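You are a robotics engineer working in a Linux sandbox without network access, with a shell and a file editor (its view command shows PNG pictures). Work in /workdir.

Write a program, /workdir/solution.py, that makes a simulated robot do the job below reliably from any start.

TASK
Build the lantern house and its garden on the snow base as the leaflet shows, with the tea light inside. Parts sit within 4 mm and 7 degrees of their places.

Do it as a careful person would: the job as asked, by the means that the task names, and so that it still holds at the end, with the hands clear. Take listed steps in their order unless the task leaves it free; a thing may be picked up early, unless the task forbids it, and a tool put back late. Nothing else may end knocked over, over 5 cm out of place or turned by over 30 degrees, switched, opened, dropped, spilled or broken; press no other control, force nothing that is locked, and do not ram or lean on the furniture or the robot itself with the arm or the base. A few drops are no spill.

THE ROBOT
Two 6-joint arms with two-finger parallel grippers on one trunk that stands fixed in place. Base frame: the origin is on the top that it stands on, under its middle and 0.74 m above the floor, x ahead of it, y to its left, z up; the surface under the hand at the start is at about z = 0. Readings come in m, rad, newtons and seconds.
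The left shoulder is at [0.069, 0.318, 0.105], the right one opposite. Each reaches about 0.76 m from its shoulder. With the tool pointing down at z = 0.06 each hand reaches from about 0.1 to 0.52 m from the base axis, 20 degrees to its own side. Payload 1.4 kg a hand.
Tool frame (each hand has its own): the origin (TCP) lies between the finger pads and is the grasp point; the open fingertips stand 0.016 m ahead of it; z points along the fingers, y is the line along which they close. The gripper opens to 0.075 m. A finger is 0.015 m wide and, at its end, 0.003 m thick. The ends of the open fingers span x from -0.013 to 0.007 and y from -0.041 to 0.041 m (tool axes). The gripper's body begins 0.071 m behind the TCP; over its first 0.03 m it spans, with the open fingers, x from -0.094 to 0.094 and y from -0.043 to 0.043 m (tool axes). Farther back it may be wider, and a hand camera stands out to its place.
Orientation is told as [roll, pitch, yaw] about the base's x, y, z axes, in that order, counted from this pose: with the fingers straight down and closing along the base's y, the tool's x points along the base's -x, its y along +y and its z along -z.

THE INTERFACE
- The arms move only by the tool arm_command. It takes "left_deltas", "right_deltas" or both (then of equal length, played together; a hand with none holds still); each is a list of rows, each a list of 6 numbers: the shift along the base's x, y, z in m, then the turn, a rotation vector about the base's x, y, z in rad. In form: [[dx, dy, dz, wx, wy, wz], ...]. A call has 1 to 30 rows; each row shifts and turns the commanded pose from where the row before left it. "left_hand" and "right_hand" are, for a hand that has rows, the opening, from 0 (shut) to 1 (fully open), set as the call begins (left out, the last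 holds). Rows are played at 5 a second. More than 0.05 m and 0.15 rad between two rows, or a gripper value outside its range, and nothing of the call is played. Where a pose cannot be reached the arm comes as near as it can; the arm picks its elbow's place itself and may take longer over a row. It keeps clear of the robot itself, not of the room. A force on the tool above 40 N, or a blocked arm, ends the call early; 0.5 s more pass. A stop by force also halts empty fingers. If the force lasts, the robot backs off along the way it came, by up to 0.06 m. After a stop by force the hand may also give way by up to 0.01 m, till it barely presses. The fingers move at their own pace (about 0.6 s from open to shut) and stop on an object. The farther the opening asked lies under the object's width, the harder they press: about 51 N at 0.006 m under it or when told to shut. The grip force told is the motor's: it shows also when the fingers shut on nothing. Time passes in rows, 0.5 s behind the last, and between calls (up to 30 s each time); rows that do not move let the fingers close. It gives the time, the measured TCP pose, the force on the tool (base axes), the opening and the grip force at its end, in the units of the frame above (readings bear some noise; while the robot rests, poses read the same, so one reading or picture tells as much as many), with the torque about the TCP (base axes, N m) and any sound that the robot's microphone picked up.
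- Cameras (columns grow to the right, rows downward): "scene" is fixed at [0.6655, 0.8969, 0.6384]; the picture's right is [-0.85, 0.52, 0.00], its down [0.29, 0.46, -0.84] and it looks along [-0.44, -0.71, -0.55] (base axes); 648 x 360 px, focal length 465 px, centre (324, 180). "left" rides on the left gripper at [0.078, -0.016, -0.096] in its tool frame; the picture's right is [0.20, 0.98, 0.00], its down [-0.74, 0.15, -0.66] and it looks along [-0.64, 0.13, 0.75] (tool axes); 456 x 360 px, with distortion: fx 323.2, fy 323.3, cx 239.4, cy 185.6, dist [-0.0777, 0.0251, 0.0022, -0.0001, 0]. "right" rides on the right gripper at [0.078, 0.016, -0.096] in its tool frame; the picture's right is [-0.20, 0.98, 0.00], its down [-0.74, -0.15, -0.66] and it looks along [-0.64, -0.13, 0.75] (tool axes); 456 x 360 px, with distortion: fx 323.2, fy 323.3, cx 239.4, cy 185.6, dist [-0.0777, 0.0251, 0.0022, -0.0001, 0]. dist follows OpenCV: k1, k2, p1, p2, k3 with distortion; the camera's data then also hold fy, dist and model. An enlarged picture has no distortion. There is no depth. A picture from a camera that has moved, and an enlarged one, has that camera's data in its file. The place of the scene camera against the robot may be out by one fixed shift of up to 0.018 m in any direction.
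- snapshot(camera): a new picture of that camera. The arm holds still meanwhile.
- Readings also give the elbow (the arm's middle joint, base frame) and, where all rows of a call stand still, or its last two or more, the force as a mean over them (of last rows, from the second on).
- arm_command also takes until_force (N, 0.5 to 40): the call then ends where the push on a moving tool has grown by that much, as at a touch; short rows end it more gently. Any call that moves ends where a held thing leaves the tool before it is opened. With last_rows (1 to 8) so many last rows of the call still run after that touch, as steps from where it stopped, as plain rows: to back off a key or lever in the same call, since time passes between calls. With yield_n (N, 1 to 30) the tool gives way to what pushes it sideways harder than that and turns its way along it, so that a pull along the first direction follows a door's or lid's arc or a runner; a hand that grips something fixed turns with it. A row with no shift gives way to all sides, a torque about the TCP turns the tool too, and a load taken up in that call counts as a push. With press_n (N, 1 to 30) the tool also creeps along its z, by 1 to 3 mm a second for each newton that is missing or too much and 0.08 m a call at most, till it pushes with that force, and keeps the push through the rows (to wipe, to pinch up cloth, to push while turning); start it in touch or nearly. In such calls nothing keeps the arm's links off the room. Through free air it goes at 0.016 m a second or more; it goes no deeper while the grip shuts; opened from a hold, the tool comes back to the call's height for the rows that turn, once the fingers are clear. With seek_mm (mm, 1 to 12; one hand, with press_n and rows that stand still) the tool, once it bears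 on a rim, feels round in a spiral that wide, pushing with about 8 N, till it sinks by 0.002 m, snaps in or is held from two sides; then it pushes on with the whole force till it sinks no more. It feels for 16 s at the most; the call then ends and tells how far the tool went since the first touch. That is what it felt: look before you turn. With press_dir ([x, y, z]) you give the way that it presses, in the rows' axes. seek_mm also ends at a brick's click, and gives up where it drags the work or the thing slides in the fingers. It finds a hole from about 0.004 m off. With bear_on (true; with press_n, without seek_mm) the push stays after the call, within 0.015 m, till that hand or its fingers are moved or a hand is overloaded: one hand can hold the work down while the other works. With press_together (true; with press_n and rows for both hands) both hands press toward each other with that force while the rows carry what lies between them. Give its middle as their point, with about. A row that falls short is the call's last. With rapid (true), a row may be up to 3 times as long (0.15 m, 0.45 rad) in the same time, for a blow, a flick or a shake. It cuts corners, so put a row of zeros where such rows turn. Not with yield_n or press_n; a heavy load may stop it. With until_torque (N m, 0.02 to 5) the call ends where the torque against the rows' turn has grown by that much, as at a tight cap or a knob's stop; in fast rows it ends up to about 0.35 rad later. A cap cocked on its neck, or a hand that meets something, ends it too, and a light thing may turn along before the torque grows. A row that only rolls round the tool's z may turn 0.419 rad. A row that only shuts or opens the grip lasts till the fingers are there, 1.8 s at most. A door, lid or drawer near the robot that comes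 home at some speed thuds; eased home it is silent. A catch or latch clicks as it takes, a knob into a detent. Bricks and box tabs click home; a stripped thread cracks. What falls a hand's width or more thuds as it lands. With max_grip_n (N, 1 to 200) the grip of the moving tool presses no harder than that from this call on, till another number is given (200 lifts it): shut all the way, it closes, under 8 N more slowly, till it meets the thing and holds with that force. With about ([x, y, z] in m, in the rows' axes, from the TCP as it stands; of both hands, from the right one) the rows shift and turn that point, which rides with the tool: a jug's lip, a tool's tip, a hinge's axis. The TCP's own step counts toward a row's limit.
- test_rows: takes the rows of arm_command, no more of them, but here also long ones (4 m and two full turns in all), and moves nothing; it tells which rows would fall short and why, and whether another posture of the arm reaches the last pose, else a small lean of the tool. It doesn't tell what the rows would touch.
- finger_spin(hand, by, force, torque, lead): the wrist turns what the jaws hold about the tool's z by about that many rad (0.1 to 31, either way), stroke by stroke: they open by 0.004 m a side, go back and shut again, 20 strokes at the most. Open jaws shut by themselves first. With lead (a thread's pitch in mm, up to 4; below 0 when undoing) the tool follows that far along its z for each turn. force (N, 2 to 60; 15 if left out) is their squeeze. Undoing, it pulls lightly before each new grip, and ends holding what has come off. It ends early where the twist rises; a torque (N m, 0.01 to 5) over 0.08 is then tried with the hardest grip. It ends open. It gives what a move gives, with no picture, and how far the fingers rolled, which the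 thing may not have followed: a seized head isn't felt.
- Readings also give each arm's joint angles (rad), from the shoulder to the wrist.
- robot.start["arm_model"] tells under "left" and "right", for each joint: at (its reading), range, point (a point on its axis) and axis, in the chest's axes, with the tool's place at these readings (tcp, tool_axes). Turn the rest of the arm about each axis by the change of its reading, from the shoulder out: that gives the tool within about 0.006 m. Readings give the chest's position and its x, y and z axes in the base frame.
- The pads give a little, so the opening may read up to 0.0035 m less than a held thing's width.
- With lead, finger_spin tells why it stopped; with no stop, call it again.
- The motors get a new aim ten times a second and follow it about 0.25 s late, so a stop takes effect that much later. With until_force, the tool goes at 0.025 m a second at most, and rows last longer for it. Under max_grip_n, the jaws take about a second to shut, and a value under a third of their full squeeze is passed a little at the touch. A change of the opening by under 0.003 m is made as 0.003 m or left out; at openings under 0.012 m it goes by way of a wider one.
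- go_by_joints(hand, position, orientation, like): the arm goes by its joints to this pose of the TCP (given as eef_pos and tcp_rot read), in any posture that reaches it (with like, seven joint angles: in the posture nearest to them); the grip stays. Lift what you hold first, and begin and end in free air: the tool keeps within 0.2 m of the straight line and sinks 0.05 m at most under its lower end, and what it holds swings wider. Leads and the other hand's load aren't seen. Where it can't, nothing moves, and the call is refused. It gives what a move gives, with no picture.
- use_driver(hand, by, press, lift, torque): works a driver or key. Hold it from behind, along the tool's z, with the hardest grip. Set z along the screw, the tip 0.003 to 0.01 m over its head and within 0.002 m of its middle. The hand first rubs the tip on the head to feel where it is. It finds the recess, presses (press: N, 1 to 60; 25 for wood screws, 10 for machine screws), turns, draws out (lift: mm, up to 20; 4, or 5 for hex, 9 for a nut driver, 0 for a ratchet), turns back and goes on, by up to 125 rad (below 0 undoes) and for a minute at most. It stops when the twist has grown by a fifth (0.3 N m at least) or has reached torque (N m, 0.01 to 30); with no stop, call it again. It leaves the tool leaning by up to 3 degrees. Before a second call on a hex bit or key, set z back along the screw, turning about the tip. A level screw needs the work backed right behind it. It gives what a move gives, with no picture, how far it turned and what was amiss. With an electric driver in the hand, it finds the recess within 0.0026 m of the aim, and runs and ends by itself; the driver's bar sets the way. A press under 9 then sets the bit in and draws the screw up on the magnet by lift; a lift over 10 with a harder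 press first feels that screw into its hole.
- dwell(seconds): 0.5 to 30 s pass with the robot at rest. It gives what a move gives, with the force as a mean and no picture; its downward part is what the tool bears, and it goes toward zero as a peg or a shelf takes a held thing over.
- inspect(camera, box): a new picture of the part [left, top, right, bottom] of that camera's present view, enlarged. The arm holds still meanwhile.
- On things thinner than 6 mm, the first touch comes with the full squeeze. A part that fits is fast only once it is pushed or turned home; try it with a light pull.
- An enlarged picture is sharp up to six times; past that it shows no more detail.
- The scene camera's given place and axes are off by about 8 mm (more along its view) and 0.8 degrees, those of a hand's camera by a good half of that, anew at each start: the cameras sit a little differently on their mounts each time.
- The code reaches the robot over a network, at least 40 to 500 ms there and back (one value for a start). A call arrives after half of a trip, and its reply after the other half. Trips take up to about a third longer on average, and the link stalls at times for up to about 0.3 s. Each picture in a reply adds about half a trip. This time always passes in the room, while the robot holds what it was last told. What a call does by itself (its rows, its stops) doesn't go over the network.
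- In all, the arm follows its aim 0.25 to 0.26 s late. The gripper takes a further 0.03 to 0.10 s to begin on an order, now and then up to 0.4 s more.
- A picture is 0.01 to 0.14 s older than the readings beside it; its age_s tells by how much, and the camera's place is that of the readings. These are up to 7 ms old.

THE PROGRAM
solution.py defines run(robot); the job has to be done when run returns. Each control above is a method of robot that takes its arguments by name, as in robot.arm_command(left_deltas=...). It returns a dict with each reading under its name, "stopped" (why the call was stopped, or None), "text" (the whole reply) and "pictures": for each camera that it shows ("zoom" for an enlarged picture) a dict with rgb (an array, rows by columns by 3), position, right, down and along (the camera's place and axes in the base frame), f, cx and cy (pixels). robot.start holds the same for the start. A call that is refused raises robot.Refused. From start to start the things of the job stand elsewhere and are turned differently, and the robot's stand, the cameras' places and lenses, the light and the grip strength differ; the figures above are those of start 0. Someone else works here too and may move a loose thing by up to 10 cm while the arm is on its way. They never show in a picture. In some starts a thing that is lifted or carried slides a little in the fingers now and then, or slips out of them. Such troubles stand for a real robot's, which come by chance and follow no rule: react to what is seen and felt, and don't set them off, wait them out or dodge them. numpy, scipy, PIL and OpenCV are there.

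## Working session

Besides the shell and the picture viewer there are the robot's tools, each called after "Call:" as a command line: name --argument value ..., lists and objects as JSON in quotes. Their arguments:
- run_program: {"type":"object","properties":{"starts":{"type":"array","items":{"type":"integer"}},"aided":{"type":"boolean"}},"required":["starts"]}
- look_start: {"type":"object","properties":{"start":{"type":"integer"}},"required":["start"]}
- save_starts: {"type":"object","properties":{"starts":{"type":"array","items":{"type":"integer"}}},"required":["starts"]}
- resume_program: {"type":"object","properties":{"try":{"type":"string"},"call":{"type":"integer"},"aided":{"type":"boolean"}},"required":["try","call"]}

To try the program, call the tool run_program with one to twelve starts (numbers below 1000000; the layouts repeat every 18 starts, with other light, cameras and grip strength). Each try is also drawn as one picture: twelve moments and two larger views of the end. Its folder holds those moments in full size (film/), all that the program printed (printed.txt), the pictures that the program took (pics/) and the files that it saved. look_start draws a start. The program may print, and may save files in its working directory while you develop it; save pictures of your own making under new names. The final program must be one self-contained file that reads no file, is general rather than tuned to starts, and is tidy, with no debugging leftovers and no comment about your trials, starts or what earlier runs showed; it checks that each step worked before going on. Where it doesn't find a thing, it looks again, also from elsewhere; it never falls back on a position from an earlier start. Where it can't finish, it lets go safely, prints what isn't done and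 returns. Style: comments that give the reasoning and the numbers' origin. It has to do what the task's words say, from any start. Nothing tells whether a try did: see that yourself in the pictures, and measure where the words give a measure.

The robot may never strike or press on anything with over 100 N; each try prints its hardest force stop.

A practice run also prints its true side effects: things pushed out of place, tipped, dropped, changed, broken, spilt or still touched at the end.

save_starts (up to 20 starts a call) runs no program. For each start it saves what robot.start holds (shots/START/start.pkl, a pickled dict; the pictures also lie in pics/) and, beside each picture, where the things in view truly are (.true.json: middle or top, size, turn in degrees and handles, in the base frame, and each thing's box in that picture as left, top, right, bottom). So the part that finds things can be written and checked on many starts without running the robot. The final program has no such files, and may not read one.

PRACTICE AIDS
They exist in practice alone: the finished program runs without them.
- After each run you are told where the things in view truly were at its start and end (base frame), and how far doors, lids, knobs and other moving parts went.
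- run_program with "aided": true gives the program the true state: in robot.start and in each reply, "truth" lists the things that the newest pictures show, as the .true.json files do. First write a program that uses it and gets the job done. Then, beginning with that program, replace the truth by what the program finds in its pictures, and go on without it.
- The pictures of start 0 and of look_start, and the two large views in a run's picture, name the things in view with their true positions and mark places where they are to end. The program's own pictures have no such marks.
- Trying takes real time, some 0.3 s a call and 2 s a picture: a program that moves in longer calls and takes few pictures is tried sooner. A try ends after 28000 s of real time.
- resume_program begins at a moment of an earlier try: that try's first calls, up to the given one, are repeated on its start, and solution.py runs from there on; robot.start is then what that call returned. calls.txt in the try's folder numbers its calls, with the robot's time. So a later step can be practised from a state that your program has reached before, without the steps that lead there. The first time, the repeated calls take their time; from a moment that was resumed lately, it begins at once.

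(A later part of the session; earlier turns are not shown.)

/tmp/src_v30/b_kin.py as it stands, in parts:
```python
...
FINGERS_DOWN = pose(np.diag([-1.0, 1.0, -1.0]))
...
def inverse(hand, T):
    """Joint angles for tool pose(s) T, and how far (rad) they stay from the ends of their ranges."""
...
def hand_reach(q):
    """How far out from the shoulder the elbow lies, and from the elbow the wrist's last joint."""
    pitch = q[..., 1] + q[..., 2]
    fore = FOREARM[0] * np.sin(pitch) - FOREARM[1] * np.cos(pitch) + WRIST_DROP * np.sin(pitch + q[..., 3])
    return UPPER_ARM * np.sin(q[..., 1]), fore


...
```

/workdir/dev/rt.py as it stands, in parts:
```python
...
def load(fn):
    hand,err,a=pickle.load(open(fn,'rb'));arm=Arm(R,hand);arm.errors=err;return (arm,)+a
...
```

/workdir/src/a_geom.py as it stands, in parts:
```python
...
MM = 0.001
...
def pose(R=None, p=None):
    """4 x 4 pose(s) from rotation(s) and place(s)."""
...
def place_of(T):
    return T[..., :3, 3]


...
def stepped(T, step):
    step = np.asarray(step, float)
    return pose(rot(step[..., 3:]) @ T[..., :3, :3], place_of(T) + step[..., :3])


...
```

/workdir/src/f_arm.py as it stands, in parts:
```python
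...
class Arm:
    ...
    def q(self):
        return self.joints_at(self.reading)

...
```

```bash
cd /workdir && cat src/a_geom.py src/b_kin.py src/d_tool.py; cat dev/common.py dev/e7.py; ls runs/033_start20 runs/033_start20/film
```

```text
import copy
import re

import cv2
import numpy as np
from scipy.linalg import block_diag
from scipy.optimize import least_squares
from scipy.sparse.csgraph import dijkstra
from scipy.spatial.distance import cdist
from scipy.spatial.transform import Rotation

MM = 0.001
DEG = np.pi / 180
EX, EY, EZ = np.eye(3)
LEVEL = np.array([1, 1, 0])
RANDOM = np.random.default_rng(0)


# ---------------------------------------------------------------- geometry

def rot(vector):
    return Rotation.from_rotvec(np.reshape(vector, (-1, 3))).as_matrix().reshape(np.shape(vector) + (3,))


def rotvec(matrix):
    return Rotation.from_matrix(matrix.reshape(-1, 3, 3)).as_rotvec().reshape(matrix.shape[:-1])


def pose(R=None, p=None):
    """4 x 4 pose(s) from rotation(s) and place(s)."""
    R = np.eye(3) if R is None else np.asarray(R, float)
    p = np.zeros(3) if p is None else np.asarray(p, float)
    T = np.zeros(np.broadcast_shapes(R.shape[:-2], p.shape[:-1]) + (4, 4))
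    T[..., :3, :3], T[..., :3, 3], T[..., 3, 3] = R, p, 1
    return T


def turn(axis, angle):
    """Pose(s) turned about coordinate axis 0, 1 or 2."""
    c, s = np.cos(angle), np.sin(angle)
    T = np.zeros(np.shape(angle) + (4, 4))
    i, j = (axis + 1) % 3, (axis + 2) % 3
    T[..., axis, axis] = T[..., 3, 3] = 1
    T[..., i, i], T[..., i, j], T[..., j, i], T[..., j, j] = c, -s, s, c
    return T


def shift(x=0.0, y=0.0, z=0.0):
    return pose(p=np.stack(np.broadcast_arrays(x, y, z), -1))


def standing(x, y, z=0.0, yaw=0.0):
    return shift(x, y, z) @ turn(2, yaw)


def inv(T):
    Rt = np.swapaxes(T[..., :3, :3], -1, -2)
    return pose(Rt, -(Rt @ T[..., :3, 3:])[..., 0])


def apply(T, points):
    """Points (n x 3) carried by one pose, or by each of a stack of poses."""
    return points @ np.swapaxes(T[..., :3, :3], -1, -2) + T[..., None, :3, 3]


def place_of(T):
    return T[..., :3, 3]


def yaw_of(T):
    return np.arctan2(T[..., 1, 0], T[..., 0, 0])


def tilt_of(T):
    return np.arccos(np.clip(T[..., 2, 2], -1, 1))


def dot(a, b):
    return np.einsum("...i,...i", a, b)


def norm(v):
    return np.sqrt(dot(v, v))


def unit(v):
    return v / np.maximum(norm(v), 1e-12)[..., None]


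def wrap(angle):
    return (angle + np.pi) % (2 * np.pi) - np.pi


def step_between(A, B):
    """Shift and turn (base axes) that lead from pose A to pose B: a row of arm_command."""
    return np.concatenate([place_of(B) - place_of(A), rotvec(B[..., :3, :3] @ np.swapaxes(A[..., :3, :3], -1, -2))], -1)


def stepped(T, step):
    step = np.asarray(step, float)
    return pose(rot(step[..., 3:]) @ T[..., :3, :3], place_of(T) + step[..., :3])


def moved(T, step, frame):
    """The pose after a step along and about the axes of another frame."""
    return frame @ stepped(np.eye(4), step) @ inv(frame) @ T


def step_in(frame, A, B):
    """The step along and about the frame's axes that moves pose A to B."""
    return step_between(np.eye(4), inv(frame) @ B @ inv(A) @ frame)


def spread_in(frame, spread, own_frame):
    """A covariance of steps along and about the axes of its own frame, told in another."""
    T = inv(frame) @ own_frame
    R = T[:3, :3]
    change = np.block([[R, np.cross(place_of(T), R.T).T], [0 * R, R]])
    return change @ spread @ change.T


def spread_about(axis, along, across):
    """A covariance with one standard deviation along the axis and another across it."""
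    return across ** 2 * np.eye(3) + (along ** 2 - across ** 2) * np.outer(unit(axis), unit(axis))


def line(A, B, length, angle):
    """Poses from just after A up to B, at most `length` and `angle` apart."""
    step = step_between(A, B)
    n = int(max(1, np.ceil(max(norm(step[:3]) / length, norm(step[3:]) / angle) - 1e-6)))
    return stepped(A, np.arange(1, n + 1)[:, None] / n * step)


def combinations(*axes):
    """Every combination of the given values, one flat array for each axis."""
    return [a.ravel() for a in np.meshgrid(*axes, indexing="ij")]


# ---------------------------------------------------------------- the arms
# Link lengths and joint ranges are those of robot.start["arm_model"], brought to the upright posture.

HANDS = ("left", "right")
SIDE = {"left": 1, "right": -1}
UPPER_ARM, FOREARM, WRIST_DROP = 0.264, (0.245, 0.06), 0.074
SHOULDER_OFFSET = 0.02
WRIST_TO_TCP = np.array([-0.044, 0.0, -0.1663])
JOINT_LOW = np.array([-2.583, -1.536, 0.035, -1.536, 0.035, -2.059])
JOINT_HIGH = np.array([3.019, 2.059, 3.054, 1.536, 3.107, 2.059])
FINGERS_DOWN = pose(np.diag([-1.0, 1.0, -1.0]))
FULL_GAP = 0.075


def arm_foot(hand):
    return np.array([0.06, 0.3 * SIDE[hand], 0.105])


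def link_frames(hand, q):
    """Frames of upper arm, forearm, wrist link and tool for joint angles q (... x 6)."""
    s = -SIDE[hand]                                      # the left arm counts three joints the other way
    upper = pose(p=arm_foot(hand)) @ turn(2, s * q[..., 0]) @ shift(x=SHOULDER_OFFSET) @ turn(1, q[..., 1])
    fore = upper @ shift(z=UPPER_ARM) @ turn(1, q[..., 2] - np.pi / 2)
    wrist = fore @ shift(FOREARM[0], 0, FOREARM[1]) @ turn(1, q[..., 3] - np.pi / 2) @ shift(z=-WRIST_DROP)
    tool = (wrist @ turn(0, -s * (q[..., 4] - np.pi / 2)) @ turn(2, -s * q[..., 5])
            @ pose(p=WRIST_TO_TCP) @ FINGERS_DOWN)
    return upper, fore, wrist, tool


def forward(hand, q):
    return link_frames(hand, q)[-1]


def inverse(hand, T):
    """Joint angles for tool pose(s) T, and how far (rad) they stay from the ends of their ranges."""
    s = -SIDE[hand]
    R = (T @ FINGERS_DOWN)[..., :3, :3]
    w = place_of(T) - R @ WRIST_TO_TCP - arm_foot(hand)
    swing = np.arctan2(w[..., 1], w[..., 0])
    M = turn(2, -swing)[..., :3, :3] @ R
    pitch = np.arctan2(M[..., 0, 2], M[..., 2, 2])
    side = -np.arcsin(np.clip(M[..., 1, 2], -1, 1))
    roll = np.arctan2(M[..., 1, 0], M[..., 1, 1])
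    x = np.hypot(w[..., 0], w[..., 1]) - SHOULDER_OFFSET + WRIST_DROP * np.sin(pitch)
    z = w[..., 2] + WRIST_DROP * np.cos(pitch)
    fore = np.hypot(*FOREARM)
    cos_bend = (x * x + z * z - UPPER_ARM ** 2 - fore ** 2) / (2 * UPPER_ARM * fore)
    bend = np.arccos(np.clip(cos_bend, -1, 1))
    q2 = np.arctan2(x, z) - np.arctan2(fore * np.sin(bend), UPPER_ARM + fore * np.cos(bend))
    q3 = bend + np.arctan2(FOREARM[1], FOREARM[0])
    q = np.stack([s * swing, q2, q3, wrap(pitch - q2 - q3 + np.pi), np.pi / 2 - s * side, -s * roll], -1)
    return q, np.where(np.abs(cos_bend) < 1, joint_room(q), -1.0)


def hand_reach(q):
    """How far out from the shoulder the elbow lies, and from the elbow the wrist's last joint."""
    pitch = q[..., 1] + q[..., 2]
    fore = FOREARM[0] * np.sin(pitch) - FOREARM[1] * np.cos(pitch) + WRIST_DROP * np.sin(pitch + q[..., 3])
    return UPPER_ARM * np.sin(q[..., 1]), fore


def joint_room(q):
    """Distance (rad) from the joints' ends. Singular postures count as ends: a nearly straight elbow, a wrist bent
    far aside and a wrist over the foot."""
    room = np.minimum(q - JOINT_LOW, JOINT_HIGH - q).min(-1)
    return np.min([room, q[..., 2] - 0.5, 1.1 - np.abs(q[..., 4] - np.pi / 2), 10 * (sum(hand_reach(q)) - 0.02)], 0)


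# ---------------------------------------------------------------- the gripper and the links
# A finger (mm, tool frame), measured in side views of the gripper. One edge runs straight along x = 6; the columns
# give z, the x of the slanted edge and the thickness.

FINGER = np.array([(16, -5.3, 2.6), (0, -19.5, 5.4), (-9.6, -29, 7.2), (-30, -49, 14.8), (-40, -60, 20),
                   (-58, -93, 28), (-70, -93, 30)]) * MM
FINGER_EDGE = 6 * MM
FINGERTIP = np.array([-1.5, 0, 16]) * MM                 # the middle of the pads, drawn out to the tips' level


def finger_balls():
    """Balls (x, y, z, radius) that fill the finger at +y when it is shut."""
    balls = []
    for z in np.array([14.5, 9, 2, -6, -15, -25, -36, -48, -60]) * MM:
        radius = np.interp(-z, -FINGER[:, 0], FINGER[:, 2]) / 2
        far = np.interp(radius / 2 - z, -FINGER[:, 0], FINGER[:, 1])
        count = int(np.ceil((FINGER_EDGE - far - 2 * radius) / max(0.006, 1.3 * radius))) + 1
        balls += [(x, radius, z, radius) for x in np.linspace(far + radius, FINGER_EDGE - radius, count)]
    return np.array(balls)


FINGER_BALLS = finger_balls()
# The fingers' carriages reach across the gap between them, from 62 mm behind the TCP on.
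PALM_BALLS = np.array([(x, y, -0.074, 0.012) for x in np.linspace(-0.083, -0.007, 6) for y in np.linspace(-0.033, 0.033, 5)]
                      + [(0.004, y, -0.067, 0.007) for y in np.linspace(-0.024, 0.024, 9)]
                      + [(-0.044, 0, z, 0.032) for z in (-0.112, -0.14, -0.17)] + [(-0.083, 0, -0.1, 0.018)])
LINK_BALLS = (np.array([(0, 0, z, 0.045) for z in np.linspace(0.05, UPPER_ARM, 5)]),
              np.array([(x, 0, 0.06, 0.045) for x in np.linspace(0.03, FOREARM[0], 6)]),
              np.array([(0, 0, 0.035, 0.04), (0.045, 0, 0, 0.04), (0.045, 0, 0.035, 0.035)]))
LINK_COUNT = sum(map(len, LINK_BALLS))


def tool_balls(hand, gap):
    """Balls that fill the gripper with its fingers `gap` apart, and the camera on its stalk."""
    finger = FINGER_BALLS + [0, gap / 2, 0, 0]
    stalk = np.linspace([-0.01, 0, -0.12, 0.008], [0.065, -0.014 * SIDE[hand], -0.11, 0.008], 7)
    camera = [(0.083, -0.017 * SIDE[hand], -0.105, 0.018)]
    return np.vstack([finger, finger * [1, -1, 1, 1], PALM_BALLS, stalk, camera])


def finger_lines(gap):
    """The edges of both fingers that the hand's own camera sees against the table."""
    z, far, thickness = FINGER[:4].T
    outer = np.stack([0 * z + FINGER_EDGE, gap / 2 + thickness, z], 1)[::-1]
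    inner = np.stack([far, 0 * z + gap / 2, z], 1)
    tip = [(FINGER_EDGE, gap / 2, z[0])]
    marks = []
    for s in (1, -1):
        marks.append(Mark((np.vstack([outer, tip]) * [1, s, 1] / MM)[::s], EX, BLACK, closed=False))
        marks.append(Mark((np.vstack([tip, inner]) * [1, s, 1] / MM)[::s], -s * EY, BLACK, closed=False))
    return Body(*marks)


def gripper_lumps(gap):
    """Corners of convex lumps that together cover what the camera sees of its own gripper."""
    rings = [[(x, gap / 2 + y, z) for x in (FINGER_EDGE, far) for y in (0, thickness)] for z, far, thickness in FINGER]
    lumps = [np.array(a + b) * [1, s, 1] for a, b in zip(rings, rings[1:]) for s in (1, -1)]
    return lumps + [np.stack(combinations([-0.094, 0.006], [-0.046, 0.046], [-0.062, -0.08]), 1)]


import pickle, time, traceback
np.set_printoptions(precision=4,suppress=True,linewidth=170,legacy='1.25')
NAMES={'snow base':'base','battery tea light':'tea light','red door gable':'red gable','white back gable':'white gable','picket fence':'fence','grey roof':'roof','orange chimney':'chimney','tall fir tree':'tall tree','small fir tree':'small tree','wooden snowman':'snowman','star post':'star','black top hat':'hat','garden block':'garden block','wall block':'rack','lantern house leaflet':'leaflet','side wall':'wall'}
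def pack(s): return (s.rgb.astype(np.uint8),s.lens.focal,s.lens.centre,s.lens.distortion,s.pose,s.blind.astype(np.uint8),s.arm.hand,s.q,s.gap,s.reading,getattr(s,'fits',[]))
class Spy:
    def __init__(s,robot): s.r=robot;s.start=robot.start;s.Refused=robot.Refused;s.truth={};s.n=0;s.log=[];s.seen={};s.done={};s.current=None;s.damaged=None;s.note(robot.start)
    def note(s,r):
        for x in r.get('truth',[]):
            k=NAMES.get(x['name'],x['name'])
            s.truth[k]=[y for y in r['truth'] if y['name']==x['name']]
        sc=s.__dict__.get('sc')
        if sc is None: return
        for x in r.get('truth',[]):
            k=NAMES.get(x['name'],x['name']);c=np.array(x['centre']);held=[a.load.name for a in sc.arms if a.load]
            if k=='wall':
                if not s.done.get('right wall'): continue
                k=min(('left wall','right wall'),key=lambda n:norm(place_of(sc.things[n].home.pose)-c))
            if k in held or k not in sc.things or (k==s.current and k not in s.seen): s.seen.pop(k,None);continue
            if k in s.seen and (norm(c-s.seen[k][0])>0.0025 or abs(x['tilt']-s.seen[k][1])>3):
                print('  WATCH',s.n+1,k,s.seen[k],'->',c,x['tilt'],x['yaw'])
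                if s.done.get(k) and norm(c-s.done[k])>0.008: s.damaged=k
                s.seen[k]=(c,x['tilt'])
            s.seen.setdefault(k,(c,x['tilt']))
    def compare(s,se):
        try:
            th,sc=se.thing,se.job;b=s.truth['base'][0];B=standing(*b['centre'][:2],0,b['yaw']*DEG);G=B@inv(sc.base.pose)
            g=apply(G@th.pose,(th.body.middle*[0,0,1])[None])[0];S=(G@se.seat.pose)[:3,:3]
            x=min(s.truth['wall' if 'wall' in th.name else th.name],key=lambda x:norm(x['centre']-g))
            print('   = foot',(se.foot()/MM).round(1),'true-est',((x['centre']-g)@S/MM).round(),'tilt',x['tilt'],round(tilt_of(th.pose)/DEG,1))
        except KeyError: pass
    def brief(s): return [l for l in s.last['text'].splitlines() if not l.startswith(('left','right','time','chest'))]
    def judge(s,sc,thing):
        try:
            b=s.truth['base'][0];B=standing(*b['centre'][:2],0,b['yaw']*DEG);G=B@inv(sc.base.pose)@thing.home.pose
            g=apply(G,(thing.body.middle*[0,0,1])[None])[0]
            x=min(s.truth['wall' if 'wall' in thing.name else thing.name],key=lambda x:norm(x['centre']-g))
            s.done[thing.name]=list(x['centre']);s.seen[thing.name]=(np.array(x['centre']),x['tilt'])
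            print('  TRUE',((x['centre']-g)@B[:3,:3]/MM).round(),'foot',x['foot_top_z'][0],'tilt',x['tilt'],'yaw',round(wrap(x['yaw']*DEG-yaw_of(G))/DEG),'base',b['centre'][:2],b['yaw'])
        except KeyError: pass
    def __getattr__(s,k):
        def f(**kw):
            r=getattr(s.r,k)(**kw);s.note(r);s.last=r;s.n+=1
            s.log.append((k,kw,{a:b for a,b in r.items() if a!='pictures'}))
            if k=='arm_command' and 'seek_mm' not in kw and (r['stopped'] or 'reach' in r['text']):print('  !',s.n,r['stopped'],[l[:200] for l in r['text'].splitlines() if 'reach' in l])
            if s.damaged and not globals().get('GO_ON'): raise RuntimeError('damaged '+s.damaged)
            if s.n-s.__dict__.get('since',s.n)>150: raise RuntimeError('too long')
            return r
        return f
import base64,zlib
def state_of(sc):
    name=lambda h:None if h is None else getattr(h,'name',None) or h.hand
    arms=[{k:(v.__dict__ if k=='lens' else name(v) if k=='load' else v) for k,v in a.__dict__.items() if k!='robot'} for a in sc.arms]
    things={k:(name(t.host),t.on_host) for k,t in sc.things.items()};targets={k:([t.home]+t.spares).index(t.target) for k,t in sc.things.items() if t.target in [t.home]+t.spares[:4] and t.target and t.target.host}
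    return copy.deepcopy(dict(undone=[t.name for t in sc.undone],arms=arms,things=things,targets=targets,parking=[sc.parking[a] for a in sc.arms],n=sc.robot.n,truth=sc.robot.truth,extra={k:v for k,v in sc.__dict__.items() if k in('notes',)}))
def restore(cls,robot,d):
    sc=cls.__new__(cls);sc.robot=robot;sc.things=kit();sc.base,sc.leaflet=sc.things['base'],sc.things['leaflet'];sc.shots,sc.sightings,sc.arms=[],[],[]
    for x in d['arms']:
        a=Arm.__new__(Arm);a.__dict__.update(x);a.robot=robot;a.lens=Lens.__new__(Lens);a.lens.__dict__.update(x['lens']);a.load=x['load'] and sc.things[x['load']];a.load_width=x.get('load_width',0.005);a.refused=x.get('refused',[]);sc.arms.append(a)
    by={**sc.things,**{a.hand:a for a in sc.arms},None:None}
    for k,(h,T) in d['things'].items(): sc.things[k].host,sc.things[k].on_host=by[h],T
    for k,t in sc.things.items(): t.target=([t.home]+t.spares)[d.get('targets',{}).get(k,0)]
    sc.parking=dict(zip(sc.arms,d['parking']));robot.n=d['n'];robot.truth=d['truth'];sc.__dict__.update(d['extra'])
    sc.parts=[t for t in sc.things.values() if t.grips];sc.undone=[sc.things[k] for k in d['undone']] if 'undone' in d else [t for t in sc.parts if not t.at_home]
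    return sc
MARKS={}
def mark(sc,label):
    key=label
    while key in MARKS: key+='+'
    MARKS[key]=state_of(sc);sc.robot.current=label if label in sc.things else sc.robot.current;print('# mark',label,sc.robot.n,round(time.process_time()))
    if label in sc.things or label=='end': sc.robot.since=sc.robot.n
def unblob(b): return pickle.loads(zlib.decompress(base64.b64decode(b)))
def harness(robot,body):
    robot=Spy(robot);t=time.process_time()
    if 'BLOB' in globals(): sc=restore(Job,robot,unblob(BLOB))
    else: sc=Job(robot);sc.robot=robot
    n0=robot.n;robot.sc=sc
    try: body(sc)
    except Trouble as e: print('TROUBLE',e)
    except Exception: print(traceback.format_exc()[-700:])
    print('cpu',round(time.process_time()-t),'calls',robot.n,'pics',len(sc.shots))
    pickle.dump(([pack(s) for s in sc.shots],[('none',{},{})]*n0+robot.log,{k:t.pose for k,t in sc.things.items() if t.found},[(a.errors,a.nominal_mount) for a in sc.arms]),open('out.pkl','wb'))
    pickle.dump(MARKS,open('marks.pkl','wb'))
def body(sc):
    if 'BLOB' in globals():
        for t in sc.parts:
            if t not in sc.undone: print(t.name,end='');sc.robot.judge(sc,t)
    sc.build();sc.retire();print('BUILT')
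def run(robot): harness(robot,body)
runs/033_start20:
calls.txt
film
film.png
marks.pkl
out.pkl
pics
printed.txt
solution.py

runs/033_start20/film:
00_0s.png
01_52s.png
02_82s.png
03_148s.png
04_234s.png
05_332s.png
06_417s.png
07_583s.png
08_802s.png
09_1058s.png
10_1178s.png
11_1352s.png
```

```bash
cd /workdir && cat src/d_kit.py; cat dev/mk.py dev/lg.py dev/blob.py dev/dry.py
```

```text
# ---------------------------------------------------------------- the kit
# Sizes are in mm, measured by fitting each shape to close pictures of the part; the places are the leaflet's.
# A part's origin is the middle of its foot. The base's x runs to the right and its y away from the garden path.

BASE_TOP, TAB, PEG_DEPTH = 20, 9.5, 10
WELL, WELL_RADIUS, WELL_DEPTH = (-5, 15), 19.7, 7
SLOTS = {"left wall": (-47.5, 15, 90), "right wall": (37.5, 15, 90), "red gable": (-5, -27, 0),
         "white gable": (-5, 57, 0), "fence": (-78, -66, 0)}
HOLES = {"star": (-98, -18), "small tree": (95, 50), "tall tree": (-98, 45), "snowman": (92, -40)}
RACK_SLOTS = {"white gable": 105, "red gable": 50, "right wall": -5, "left wall": -60, "fence": -115}
BLOCK_TOP = 16
STAR_HOLE = (35, 0)


def spot(x, y, z, yaw=0):
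    return standing(x * MM, y * MM, z * MM, yaw * DEG)


def cut(x, y, length, width, top, paint):
    """The rim of a rectangular opening in a top face."""
    return Mark([(u, v, top) for u, v in rectangle(x - length / 2, x + length / 2, y - width / 2, y + width / 2)[::-1]], EZ, paint)


def bore(x, y, radius, top, paint):
    return Mark([(u, v, top) for u, v in arc(radius, x, y, 360, 20, 18)], EZ, paint)


def ball(radius, z):
    return turned(arc(radius, 0, z, -80, 80, 17))


def peg(top):
    return turned([(3, 0), (4, 1), (4, top)], WOOD)


def plate(right_half, paint, *windows):
    """A plate on its tab. Heights count from the shoulder; the windows are printed on both faces."""
    pieces = [Solid(mirrored([(x, z + TAB) for x, z in right_half]), 5, paint),
              Solid(mirrored([(23.7, 0), (24.9, 1.2), (24.9, TAB + 1)]), 4.6, BIRCH)]
    for x0, x1, z0, z1 in windows:
        for s in (1, -1):
            pieces.append(Mark([(s * x, -s * 2.5, z + TAB) for x, z in rectangle(x0, x1, z0, z1)[::-1]], -s * EY, paint))
    return pieces


def base_body():
    slots = [cut(x, y, *((5.4, 50.4) if yaw else (50.4, 5.4)), BASE_TOP, WHITE) for x, y, yaw in SLOTS.values()]
    holes = [bore(x, y, 4.25, BASE_TOP, WHITE) for x, y in HOLES.values()]
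    path = cut(-5, -57.5, 28, 51, BASE_TOP, WHITE)
    return Body(block(260, 170, BASE_TOP), bore(*WELL, WELL_RADIUS, BASE_TOP, WHITE), path, *slots, *holes)


def fence_body():
    pickets = [p for x in (30, 15, 0) for p in ((x + 4, 8), (x + 4, 30.5), (x, 35), (x - 4, 30.5), (x - 4, 8))]
    return Body(*plate([(36, 0), (36, 8)] + pickets[:-2], WOOD), Solid(rectangle(-36, 36, 18.5 + TAB, 24.3 + TAB), 4, WOOD))


def roof_body():
    """The ridge runs along x."""
    slopes = Solid([(0, 57.6), (57.5, 0), (60, 2.6), (0, 62.6), (-60, 2.6), (-57.5, 0)], 110, SLATE, spot(0, 0, 0, 90))
    return Body(slopes, Solid(rectangle(-55, 55, 59, 79), 18), bore(0, 0, 4.3, 79, WHITE))


def star_body():
    points = [arc((18, 7.9)[k % 2], 0, 95, 90 + 36 * k, 0, 1)[0] for k in range(10)]
    return Body(peg(89), Solid(points, 9, GOLD))


def snowman_body():
    """He looks along -y."""
    nose = turned([(2.2, 12), (0.3, 22)], ORANGE, spot(0, 0, 54.1) @ turn(0, np.pi / 2))
    return Body(peg(11), ball(18, 27.8), ball(13, 54.1), rod(11.4, 42.6, 45.7, BLUE),
                turned([(3, 66), (3, 74.5), (1.5, 76)], WOOD), nose)


# Points of the snowman's nose, eyes and buttons, and their paints.
FACE = np.array([(0, -y, 54.1) for y in range(14, 20)]
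                + [(4.7, -12, 58.5), (-4.7, -12, 58.5), (0, -16.7, 20), (0, -18.6, 27), (0, -17.6, 33.8)]) * MM
FACE_PAINTS = np.array([ORANGE] * 6 + [BLACK] * 5)


def leaflet_body():
    """The board leans back from y = -96 at its foot to y = 96 at its top."""
    return Body(Solid([(-96.5, 2), (-93, 0), (96.5, 263), (93, 265)], 420, WHITE, turn(2, np.pi / 2)))


class Seat:
    """A place for a part on a host (None for the table). A tab or peg sinks into it by `depth`; with none, the part is
    only laid there. It comes down off the place by `aside` (the host's axes), clear of its neighbours."""

    def __init__(self, host, on_host, depth=0, aside=(0, 0, 0)):
        self.host, self.on_host, self.depth, self.own_aside = host, on_host, depth * MM, np.array(aside) * MM

    @property
    def pose(self):
        return self.on_host if self.host is None else self.host.pose @ self.on_host

    @property
    def aside(self):
        return self.pose[:3, :3] @ self.own_aside


class Thing:
    """Something on the table. Its pose is kept against its `host`: the thing or the arm that bears it, if any."""

    def __init__(self, name, body, turns=1, rests=(0,), grips=(), guises=None):
        self.name, self.body, self.grips = name, body, grips
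        self.squeeze = 15 if name == "tea light" else 40  # newtons; its shell is thin plastic, and all else is wood
        self.printed = name == "leaflet" or name in SLOTS
        self.turns, self.guises = (turn(2, np.arange(n) * 2 * np.pi / n) for n in (turns, guises or turns))
        self.has_face = len(self.turns) < len(self.guises)
        self.rests = np.array([shift(z=-apply(T, body.edges[:, 0])[:, 2].min()) @ T for T in turn(0, np.array(rests) * DEG)])
        self.host, self.on_host, self.lost = None, None, False
        self.rest = self.rests[0]                        # how it lay on the table when it was last taken from there
        self.home, self.spares, self.target = None, [], None   # its seat in the leaflet, others that fit it, the next one

    @property
    def pose(self):
        return self.on_host if self.host is None else self.host.pose @ self.on_host

    @pose.setter
    def pose(self, T):
        self.on_host = T if self.host is None else inv(self.host.pose) @ T

    @property
    def root(self):
        return self.host.root if isinstance(self.host, Thing) else self

    @property
    def placed(self):
        """Whether it has a pose at all, be it only the one where it was last seen."""
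        return self.root.on_host is not None

    @property
    def found(self):
        return self.placed and not self.root.lost

    @property
    def at_home(self):
        return self.host is self.home.host and norm(self.miss(self.home)[:3]) < 0.01

    def put(self, host, T):
        self.host, self.lost = host, False
        self.pose = T

    def level(self):
        """Lay a board flat on the table again, after looks that have placed it against one arm's posture."""
        self.pose = standing(*place_of(self.pose)[:2], 0, yaw_of(self.pose))

    def lose(self):
        self.put(None, self.pose)
        self.lost = True

    def miss(self, seat):
        """The step from the thing's place on the seat to where its middle is, for the best of its like turns."""
        middle = shift(z=self.body.middle[2])
        steps = step_between(np.eye(4), inv(seat.pose @ self.turns @ middle) @ self.pose @ middle)
        return steps[norm(steps[:, 3:]).argmin()] * [1, 1, 1, 1, 1, len(self.turns) < ROUND]


ROUND = 24                                               # a round part is tried at so many turns about its axis


def grip(z, width, price=0.0, x=0, tips=8, turn_by=0):
    """The fingers close on a point (x, z) of the part, along its y unless turned, and reach `tips` beyond it."""
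    return spot(x, 0, z, turn_by), width * MM, tips * MM, price


def kit():
    """The things by name, the parts in the leaflet's order.

    turns: in how many turns about its axis a part is the same. guises: in how many its outline alone is.
    rests: the tilts (degrees) at which it can rest.
    """
    gable = [(45, 0), (45, 65), (0, 110)]
    wall = Body(*plate([(39, 0), (39, 62.5)], RED, (4.9, 31.4, 20.5, 48.8), (-31.4, -4.9, 20.5, 48.8)))
    tea_light = Body(turned([(18, 0), (19, 1), (19, 18.3), (18, 20)]), turned([(2.8, 20), (4.5, 26), (3.2, 32), (0.5, 38)], AMBER))
    small_tree = [(16.5, 20), (16.5, 23), (9.9, 38.3), (13.1, 38.3), (5.9, 55.4), (8.5, 55.4), (1.1, 75)]
    tall_tree = [(22, 20), (22, 25), (13.3, 50), (17.5, 50), (7.85, 78), (11.3, 78), (1, 110)]
    wall_grips = [grip(52, 5)]
    gable_grips = [grip(95, 5), grip(78, 5, 0.2), grip(62, 5, 0.5, 25)]
    things = [
        Thing("base", base_body(), guises=2),
        Thing("leaflet", leaflet_body()),
        Thing("rack", Body(block(110, 270, BLOCK_TOP, BEECH))),
        Thing("garden block", Body(block(115, 210, BLOCK_TOP, BEECH))),
        Thing("tea light", tea_light, ROUND, (0, 90), [grip(16, 38, tips=5)]),
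        Thing("left wall", wall, 2, (0, 90), wall_grips),
        Thing("right wall", wall, 2, (0, 90), wall_grips),
        Thing("red gable", Body(*plate(gable, RED, (-15.2, 15.2, 0.5, 47.5), (-13.2, 13.2, 55.7, 84))), 2, (0, 90), gable_grips),
        Thing("white gable", Body(*plate(gable, WHITE, (-15.2, 15.2, 33.7, 66))), 2, (0, 90), gable_grips),
        Thing("roof", roof_body(), 2, (0, 135), [grip(72, 18)]),
        Thing("chimney", Body(peg(11.5), rod(8.5, 11.5, 39, ORANGE), rod(10.4, 39, 42.5)), ROUND, (0, 86, 180), [grip(40.5, 20.8)]),
        # A tree is held by its widest rim. Higher up, the fingertips may wedge on the cone below and press it down.
        Thing("tall tree", Body(peg(20), turned(tall_tree, DARK_GREEN)), ROUND, (0, 100),
              [grip(23, 44, tips=5), grip(50, 35, 5, tips=4)]),
        Thing("small tree", Body(peg(20), turned(small_tree, LIGHT_GREEN)), ROUND, (0, 102),
              [grip(22, 33, tips=5), grip(38.5, 26.2, 6, tips=3)]),
        Thing("star", star_body(), 2, (0, 90), [grip(95, 9), grip(60, 8, 1), grip(60, 8, 1.5, turn_by=90)]),
        Thing("snowman", snowman_body(), 1, (0, 102), [grip(27.8, 36, tips=7), grip(54.1, 26, 1.5, tips=5)], guises=ROUND),
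        Thing("fence", fence_body(), 2, (0, 90), [grip(32, 5), grip(32, 5, 0.5, 15), grip(32, 5, 1, 28)]),
        Thing("hat", Body(turned([(13.5, 0), (13.5, 3), (9.5, 3), (9.5, 18)], BLACK)), ROUND, (0, 105, 180), [grip(14, 19, tips=7)]),
    ]
    things = {thing.name: thing for thing in things}
    base, holes = things["base"], []
    for name, (x, y, yaw) in SLOTS.items():
        thing, outward = things[name], {"red gable": -8, "white gable": 8}.get(name, 0)
        thing.home = Seat(base, spot(x, y, BASE_TOP - TAB, yaw), TAB, (0, outward, 0))
        thing.host, thing.on_host = things["rack"], spot(0, RACK_SLOTS[name], BLOCK_TOP - TAB)
        thing.spares = [Seat(thing.host, spot(0, y, BLOCK_TOP - TAB), TAB) for y in RACK_SLOTS.values()]
    for name, (x, y) in HOLES.items():
        things[name].home = Seat(base, spot(x, y, BASE_TOP - PEG_DEPTH), PEG_DEPTH)
        holes.append(things[name].home)
    for name in (*HOLES, "chimney"):
        things[name].spares = [Seat(base, hole.on_host, PEG_DEPTH) for hole in holes]
    # The gripper is just as wide as the way past the star, so the fence goes in leaning away by half its slot's play.
    things["fence"].home.on_host = things["fence"].home.on_host @ turn(0, 2.5 * DEG)
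    things["tea light"].home = Seat(base, spot(*WELL, BASE_TOP - WELL_DEPTH), WELL_DEPTH)
    things["roof"].home = Seat(base, spot(*WELL, 73, 90))
    things["chimney"].home = Seat(things["roof"], spot(0, 0, 67.5), 11.5)
    things["hat"].home = Seat(things["snowman"], spot(0, 0, 67), 9)
    things["star"].host, things["star"].on_host = things["garden block"], spot(*STAR_HOLE, BLOCK_TOP - PEG_DEPTH)
    return things
# restore a Job from a mark, with a robot that only follows commands
from lib import *
exec(open('/workdir/dev/common.py').read())
class Dummy:
    n=0;truth={}
def at_mark(run,label):
    d=pickle.load(open(f'/workdir/runs/{run}/marks.pkl','rb'))[label]
    return restore(Job,Dummy(),d)
from lib import *
d=sys.argv[1];a,b=int(sys.argv[2]),int(sys.argv[3])
shots,log,P,E=pickle.load(open(f'/workdir/runs/{d}/out.pkl','rb'))
for i,(k,kw,r) in enumerate(log[a-1:b],a):
    if k!='arm_command': print(i,k);continue
    h=[x for x in HANDS if x+'_deltas' in kw][0];D=np.array(kw[h+'_deltas'])
    print(i,h[0],len(D),(D[:,:3].sum(0)/MM).round(1),{x:y for x,y in kw.items() if 'deltas' not in x},'->',(np.array(r[h+'_eef_pos'])/MM).round(1),r[h+'_wrist_force'],round(r[h+'_finger_gap']/MM,1))
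# blob.py run label -> /tmp/blob.py ; prints the call number
import sys,pickle,zlib,base64
d=pickle.load(open(f'/workdir/runs/{sys.argv[1]}/marks.pkl','rb'))[sys.argv[2]]
open('/tmp/blob.py','w').write('BLOB=%r\n'%base64.b64encode(zlib.compress(pickle.dumps(d))).decode());print('call',d['n'])
# whole motion logic on a kinematic stand-in with true poses
from t7 import *
import io,contextlib,re
mark=lambda sc,l: print('#',l) if l in sc.things else 0
import lib;lib.mark=mark
Fake.judge=lambda *a:0
def look(self,arm,*w): self.shots.append(type('S',(),dict(arm=arm))());return True
Scene.look=look;Job.sight=lambda s,t,shot,*a: shot or (_ for _ in ()).throw(Trouble('no view of '+t.name));Job.sight_face=lambda s,t:0
Seating.sight=lambda s,*a:True;Seating.may_be_home=lambda *a:True
def down(s): s.arm.follow([s.tool(s.bottom)]);return True
Seating.insert=Seating.lay=down;Arm.holds=lambda s,w:True
_sg=Arm.set_gap
def sg(s,g,rows=2,**o): _sg(s,max(g,0.005),rows)
Arm.set_gap=sg
_r=lib.route;fails=[0,0]
def rt(*a):
    t=time.time();r=_r(*a);fails[r is None]+=1
    if r is None: print('noroute')
    if r is None or time.time()-t>1.5: pickle.dump((a[0].hand,a[0].errors,a[1:]),open(f'/tmp/noroute_{n}_{sum(fails)}.pkl','wb'))
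    return r
lib.route=rt
for n in [int(x) for x in sys.argv[1:]] or range(18):
    sc=true_scene(n);sc.__class__=Job;sc.parts=[t for t in sc.things.values() if t.grips];sc.undone=list(sc.parts);Job.strays=lambda s:[];sc.robot=sc.arms[0].robot;t0=time.time();fails[:]=0,0
    for a in sc.arms: a.command=a.reading;sc.robot.T[a.hand]=a.reading
    for a in sc.arms: a.set_gap(0.075)
    for t in sc.things.values():
        if t.name in SLOTS and t.name!='star': t.put(sc.things['rack'],t.pose)
    f=io.StringIO()
    with contextlib.redirect_stdout(f):
        try: sc.build()
        except Trouble as e: print('TROUBLE',e)
    txt=f.getvalue();open(f'/tmp/dry_{n}.txt','w').write(txt);out=[]
    for sec in txt.split('# ')[1:]:
        name=sec.split('\n')[0];w=re.findall(r'watch (\d+) [\d.]+ ([\d.]+) ([\d.]+) \[(.*)\] (\S+)',sec);notes=[l for l in sec.split('\n') if 'trying' in l or 'TROUBLE' in l or l=='noroute']
        if not w: notes.append('NOWATCH')
        notes+=[f'w {x[1]} d{x[2]} cos{x[4]}' for x in w if float(x[1])<0.6 or abs(float(x[4]))>0.7]
        if sec.count('sits')>1: notes.append(f'x{sec.count("sits")}')
        if notes: out.append(name+': '+', '.join(notes)+';')
    print(n,'rows',sc.robot.rows,fails,round(time.time()-t0),*out,flush=True)
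```

```bash
cd /workdir/dev && cat > x3.py <<'EOF'
from mk import *
shots,log,P,E=pickle.load(open('/workdir/runs/033_start20/out.pkl','rb'))
for i in (498,499,500,501):
    k,kw,r=log[i-1]
    D=np.array(kw['left_deltas']);print(i,len(D),r['left_eef_pos'],r['left_tcp_rot'],r['left_joint angles'],r['left_wrist_force'])
    print([l for l in r['text'].splitlines() if not l.startswith(('left_','right','time','chest'))])
    if i>=500:
        r0=log[i-2][2];T=pose(Rotation.from_euler('xyz',r0['left_tcp_rot']).as_matrix(),r0['left_eef_pos'])@FINGERS_DOWN
        for d in D:
            T=stepped(T,d);q,room=inverse('left',T);print('  ',(place_of(T)/MM).round(),q.round(2),room.round(2),round(sum(hand_reach(q)),3))
EOF
python x3.py
```

```text
498 6 [0.5615, 0.3844, 0.0551] [0.027, -0.911, 0.947] [0.007, 0.562, 0.0, 1.557, 0.405, 2.29, 0.728] [-0.8, -0.2, -0.5]
["left joints allow a turn about the tool's z of: [2.793, -1.222]"]
499 30 [0.2398, 0.2995, 0.1316] [0.314, -0.921, -1.071] [-0.62, -0.792, 0.0, 2.438, 1.136, 0.661, -1.358] [1.0, -1.5, 0.5]
["left joints allow a turn about the tool's z of: [0.524, -0.349]"]
500 9 [0.2271, 0.2915, 0.0768] [-0.022, -0.957, -0.698] [-0.658, -0.771, 0.0, 2.639, 1.012, 0.639, -1.234] [0.2, -1.6, -1.4]
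["left hand out of reach, approached as far as the arm can: row 7 (row 7: the arm would meet the robot's body; short by 0.004 m and 0.017 rad)", "left joints allow a turn about the tool's z of: [0.698, 0.0]"]
   [238. 299. 123.] [-0.62 -0.79  2.47  1.12  0.66 -1.34] 0.19 0.088
   [237. 298. 115.] [-0.63 -0.79  2.5   1.1   0.66 -1.32] 0.18 0.088
   [235. 297. 106.] [-0.64 -0.78  2.53  1.08  0.65 -1.3 ] 0.18 0.088
   [232. 295.  96.] [-0.64 -0.78  2.57  1.06  0.65 -1.27] 0.18 0.088
   [230. 294.  88.] [-0.65 -0.78  2.6   1.04  0.64 -1.26] 0.17 0.088
   [228. 292.  80.] [-0.65 -0.77  2.63  1.02  0.64 -1.24] 0.17 0.087
   [226. 290.  74.] [-0.66 -0.77  2.65  1.01  0.64 -1.22] 0.17 0.086
   [226. 290.  74.] [-0.66 -0.77  2.65  1.01  0.64 -1.22] 0.17 0.086
   [226. 290.  74.] [-0.66 -0.77  2.65  1.01  0.64 -1.22] 0.17 0.086
501 30 [0.5636, 0.3865, 0.0793] [-0.012, -0.939, 0.998] [0.007, 0.532, 0.0, 1.52, 0.447, 2.311, 0.742] [2.2, -0.1, -0.3]
["left joints allow a turn about the tool's z of: [2.793, -1.222]", 'heard: thud']
   [231. 297.  83.] [-0.66 -0.76  2.61  1.01  0.65 -1.22] 0.18 0.091
   [235. 303.  90.] [-0.65 -0.75  2.58  1.01  0.67 -1.21] 0.2 0.094
   [239. 308.  97.] [-0.65 -0.75  2.55  1.    0.69 -1.2 ] 0.22 0.097
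   [243. 313. 104.] [-0.65 -0.74  2.52  1.    0.7  -1.18] 0.23 0.1
   [247. 319. 110.] [-0.65 -0.73  2.49  1.    0.72 -1.17] 0.25 0.103
   [251. 324. 118.] [-0.65 -0.72  2.46  1.    0.73 -1.16] 0.26 0.106
   [255. 329. 125.] [-0.65 -0.72  2.43  0.99  0.75 -1.15] 0.28 0.109
   [258. 334. 132.] [-0.65 -0.71  2.4   0.99  0.77 -1.13] 0.29 0.112
   [262. 339. 139.] [-0.65 -0.7   2.37  0.99  0.78 -1.12] 0.31 0.114
   [268. 347. 152.] [-0.64 -0.69  2.32  0.98  0.81 -1.1 ] 0.34 0.118
   [279. 364. 179.] [-0.64 -0.66  2.22  0.97  0.86 -1.06] 0.39 0.125
   [290. 380. 197.] [-0.61 -0.61  2.13  0.95  0.95 -0.97] 0.48 0.137
   [304. 393. 197.] [-0.56 -0.53  2.07  0.91  1.06 -0.83] 0.59 0.158
   [320. 404. 197.] [-0.51 -0.44  2.02  0.88  1.18 -0.7 ] 0.66 0.179
   [338. 415. 197.] [-0.46 -0.36  1.96  0.84  1.3  -0.56] 0.69 0.202
   [358. 423. 196.] [-0.41 -0.27  1.9   0.81  1.42 -0.42] 0.73 0.224
   [380. 429. 196.] [-0.36 -0.19  1.84  0.77  1.54 -0.28] 0.76 0.247
   [404. 433. 194.] [-0.31 -0.11  1.78  0.74  1.65 -0.15] 0.8 0.27
   [428. 435. 192.] [-0.27 -0.03  1.73  0.7   1.77 -0.01] 0.83 0.293
   [445. 434. 190.] [-0.23  0.03  1.69  0.68  1.85  0.08] 0.82 0.309
   [459. 433. 189.] [-0.21  0.07  1.66  0.66  1.91  0.15] 0.76 0.321
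   [475. 431. 187.] [-0.18  0.12  1.62  0.64  1.98  0.24] 0.69 0.335
   [496. 428. 184.] [-0.14  0.19  1.58  0.61  2.08  0.35] 0.59 0.353
   [519. 421. 180.] [-0.09  0.27  1.52  0.58  2.19  0.47] 0.48 0.373
   [542. 413. 176.] [-0.04  0.34  1.47  0.55  2.29  0.6 ] 0.38 0.393
   [563. 403. 172.] [-0.    0.41  1.42  0.52  2.4   0.72] 0.28 0.411
   [567. 396. 134.] [0.01 0.47 1.45 0.49 2.37 0.73] 0.3 0.419
   [566. 391. 104.] [0.01 0.51 1.48 0.47 2.34 0.74] 0.33 0.423
   [564. 387.  85.] [0.01 0.53 1.5  0.46 2.32 0.74] 0.35 0.424
   [563. 386.  73.] [0.01 0.55 1.51 0.46 2.3  0.74] 0.37 0.425
```

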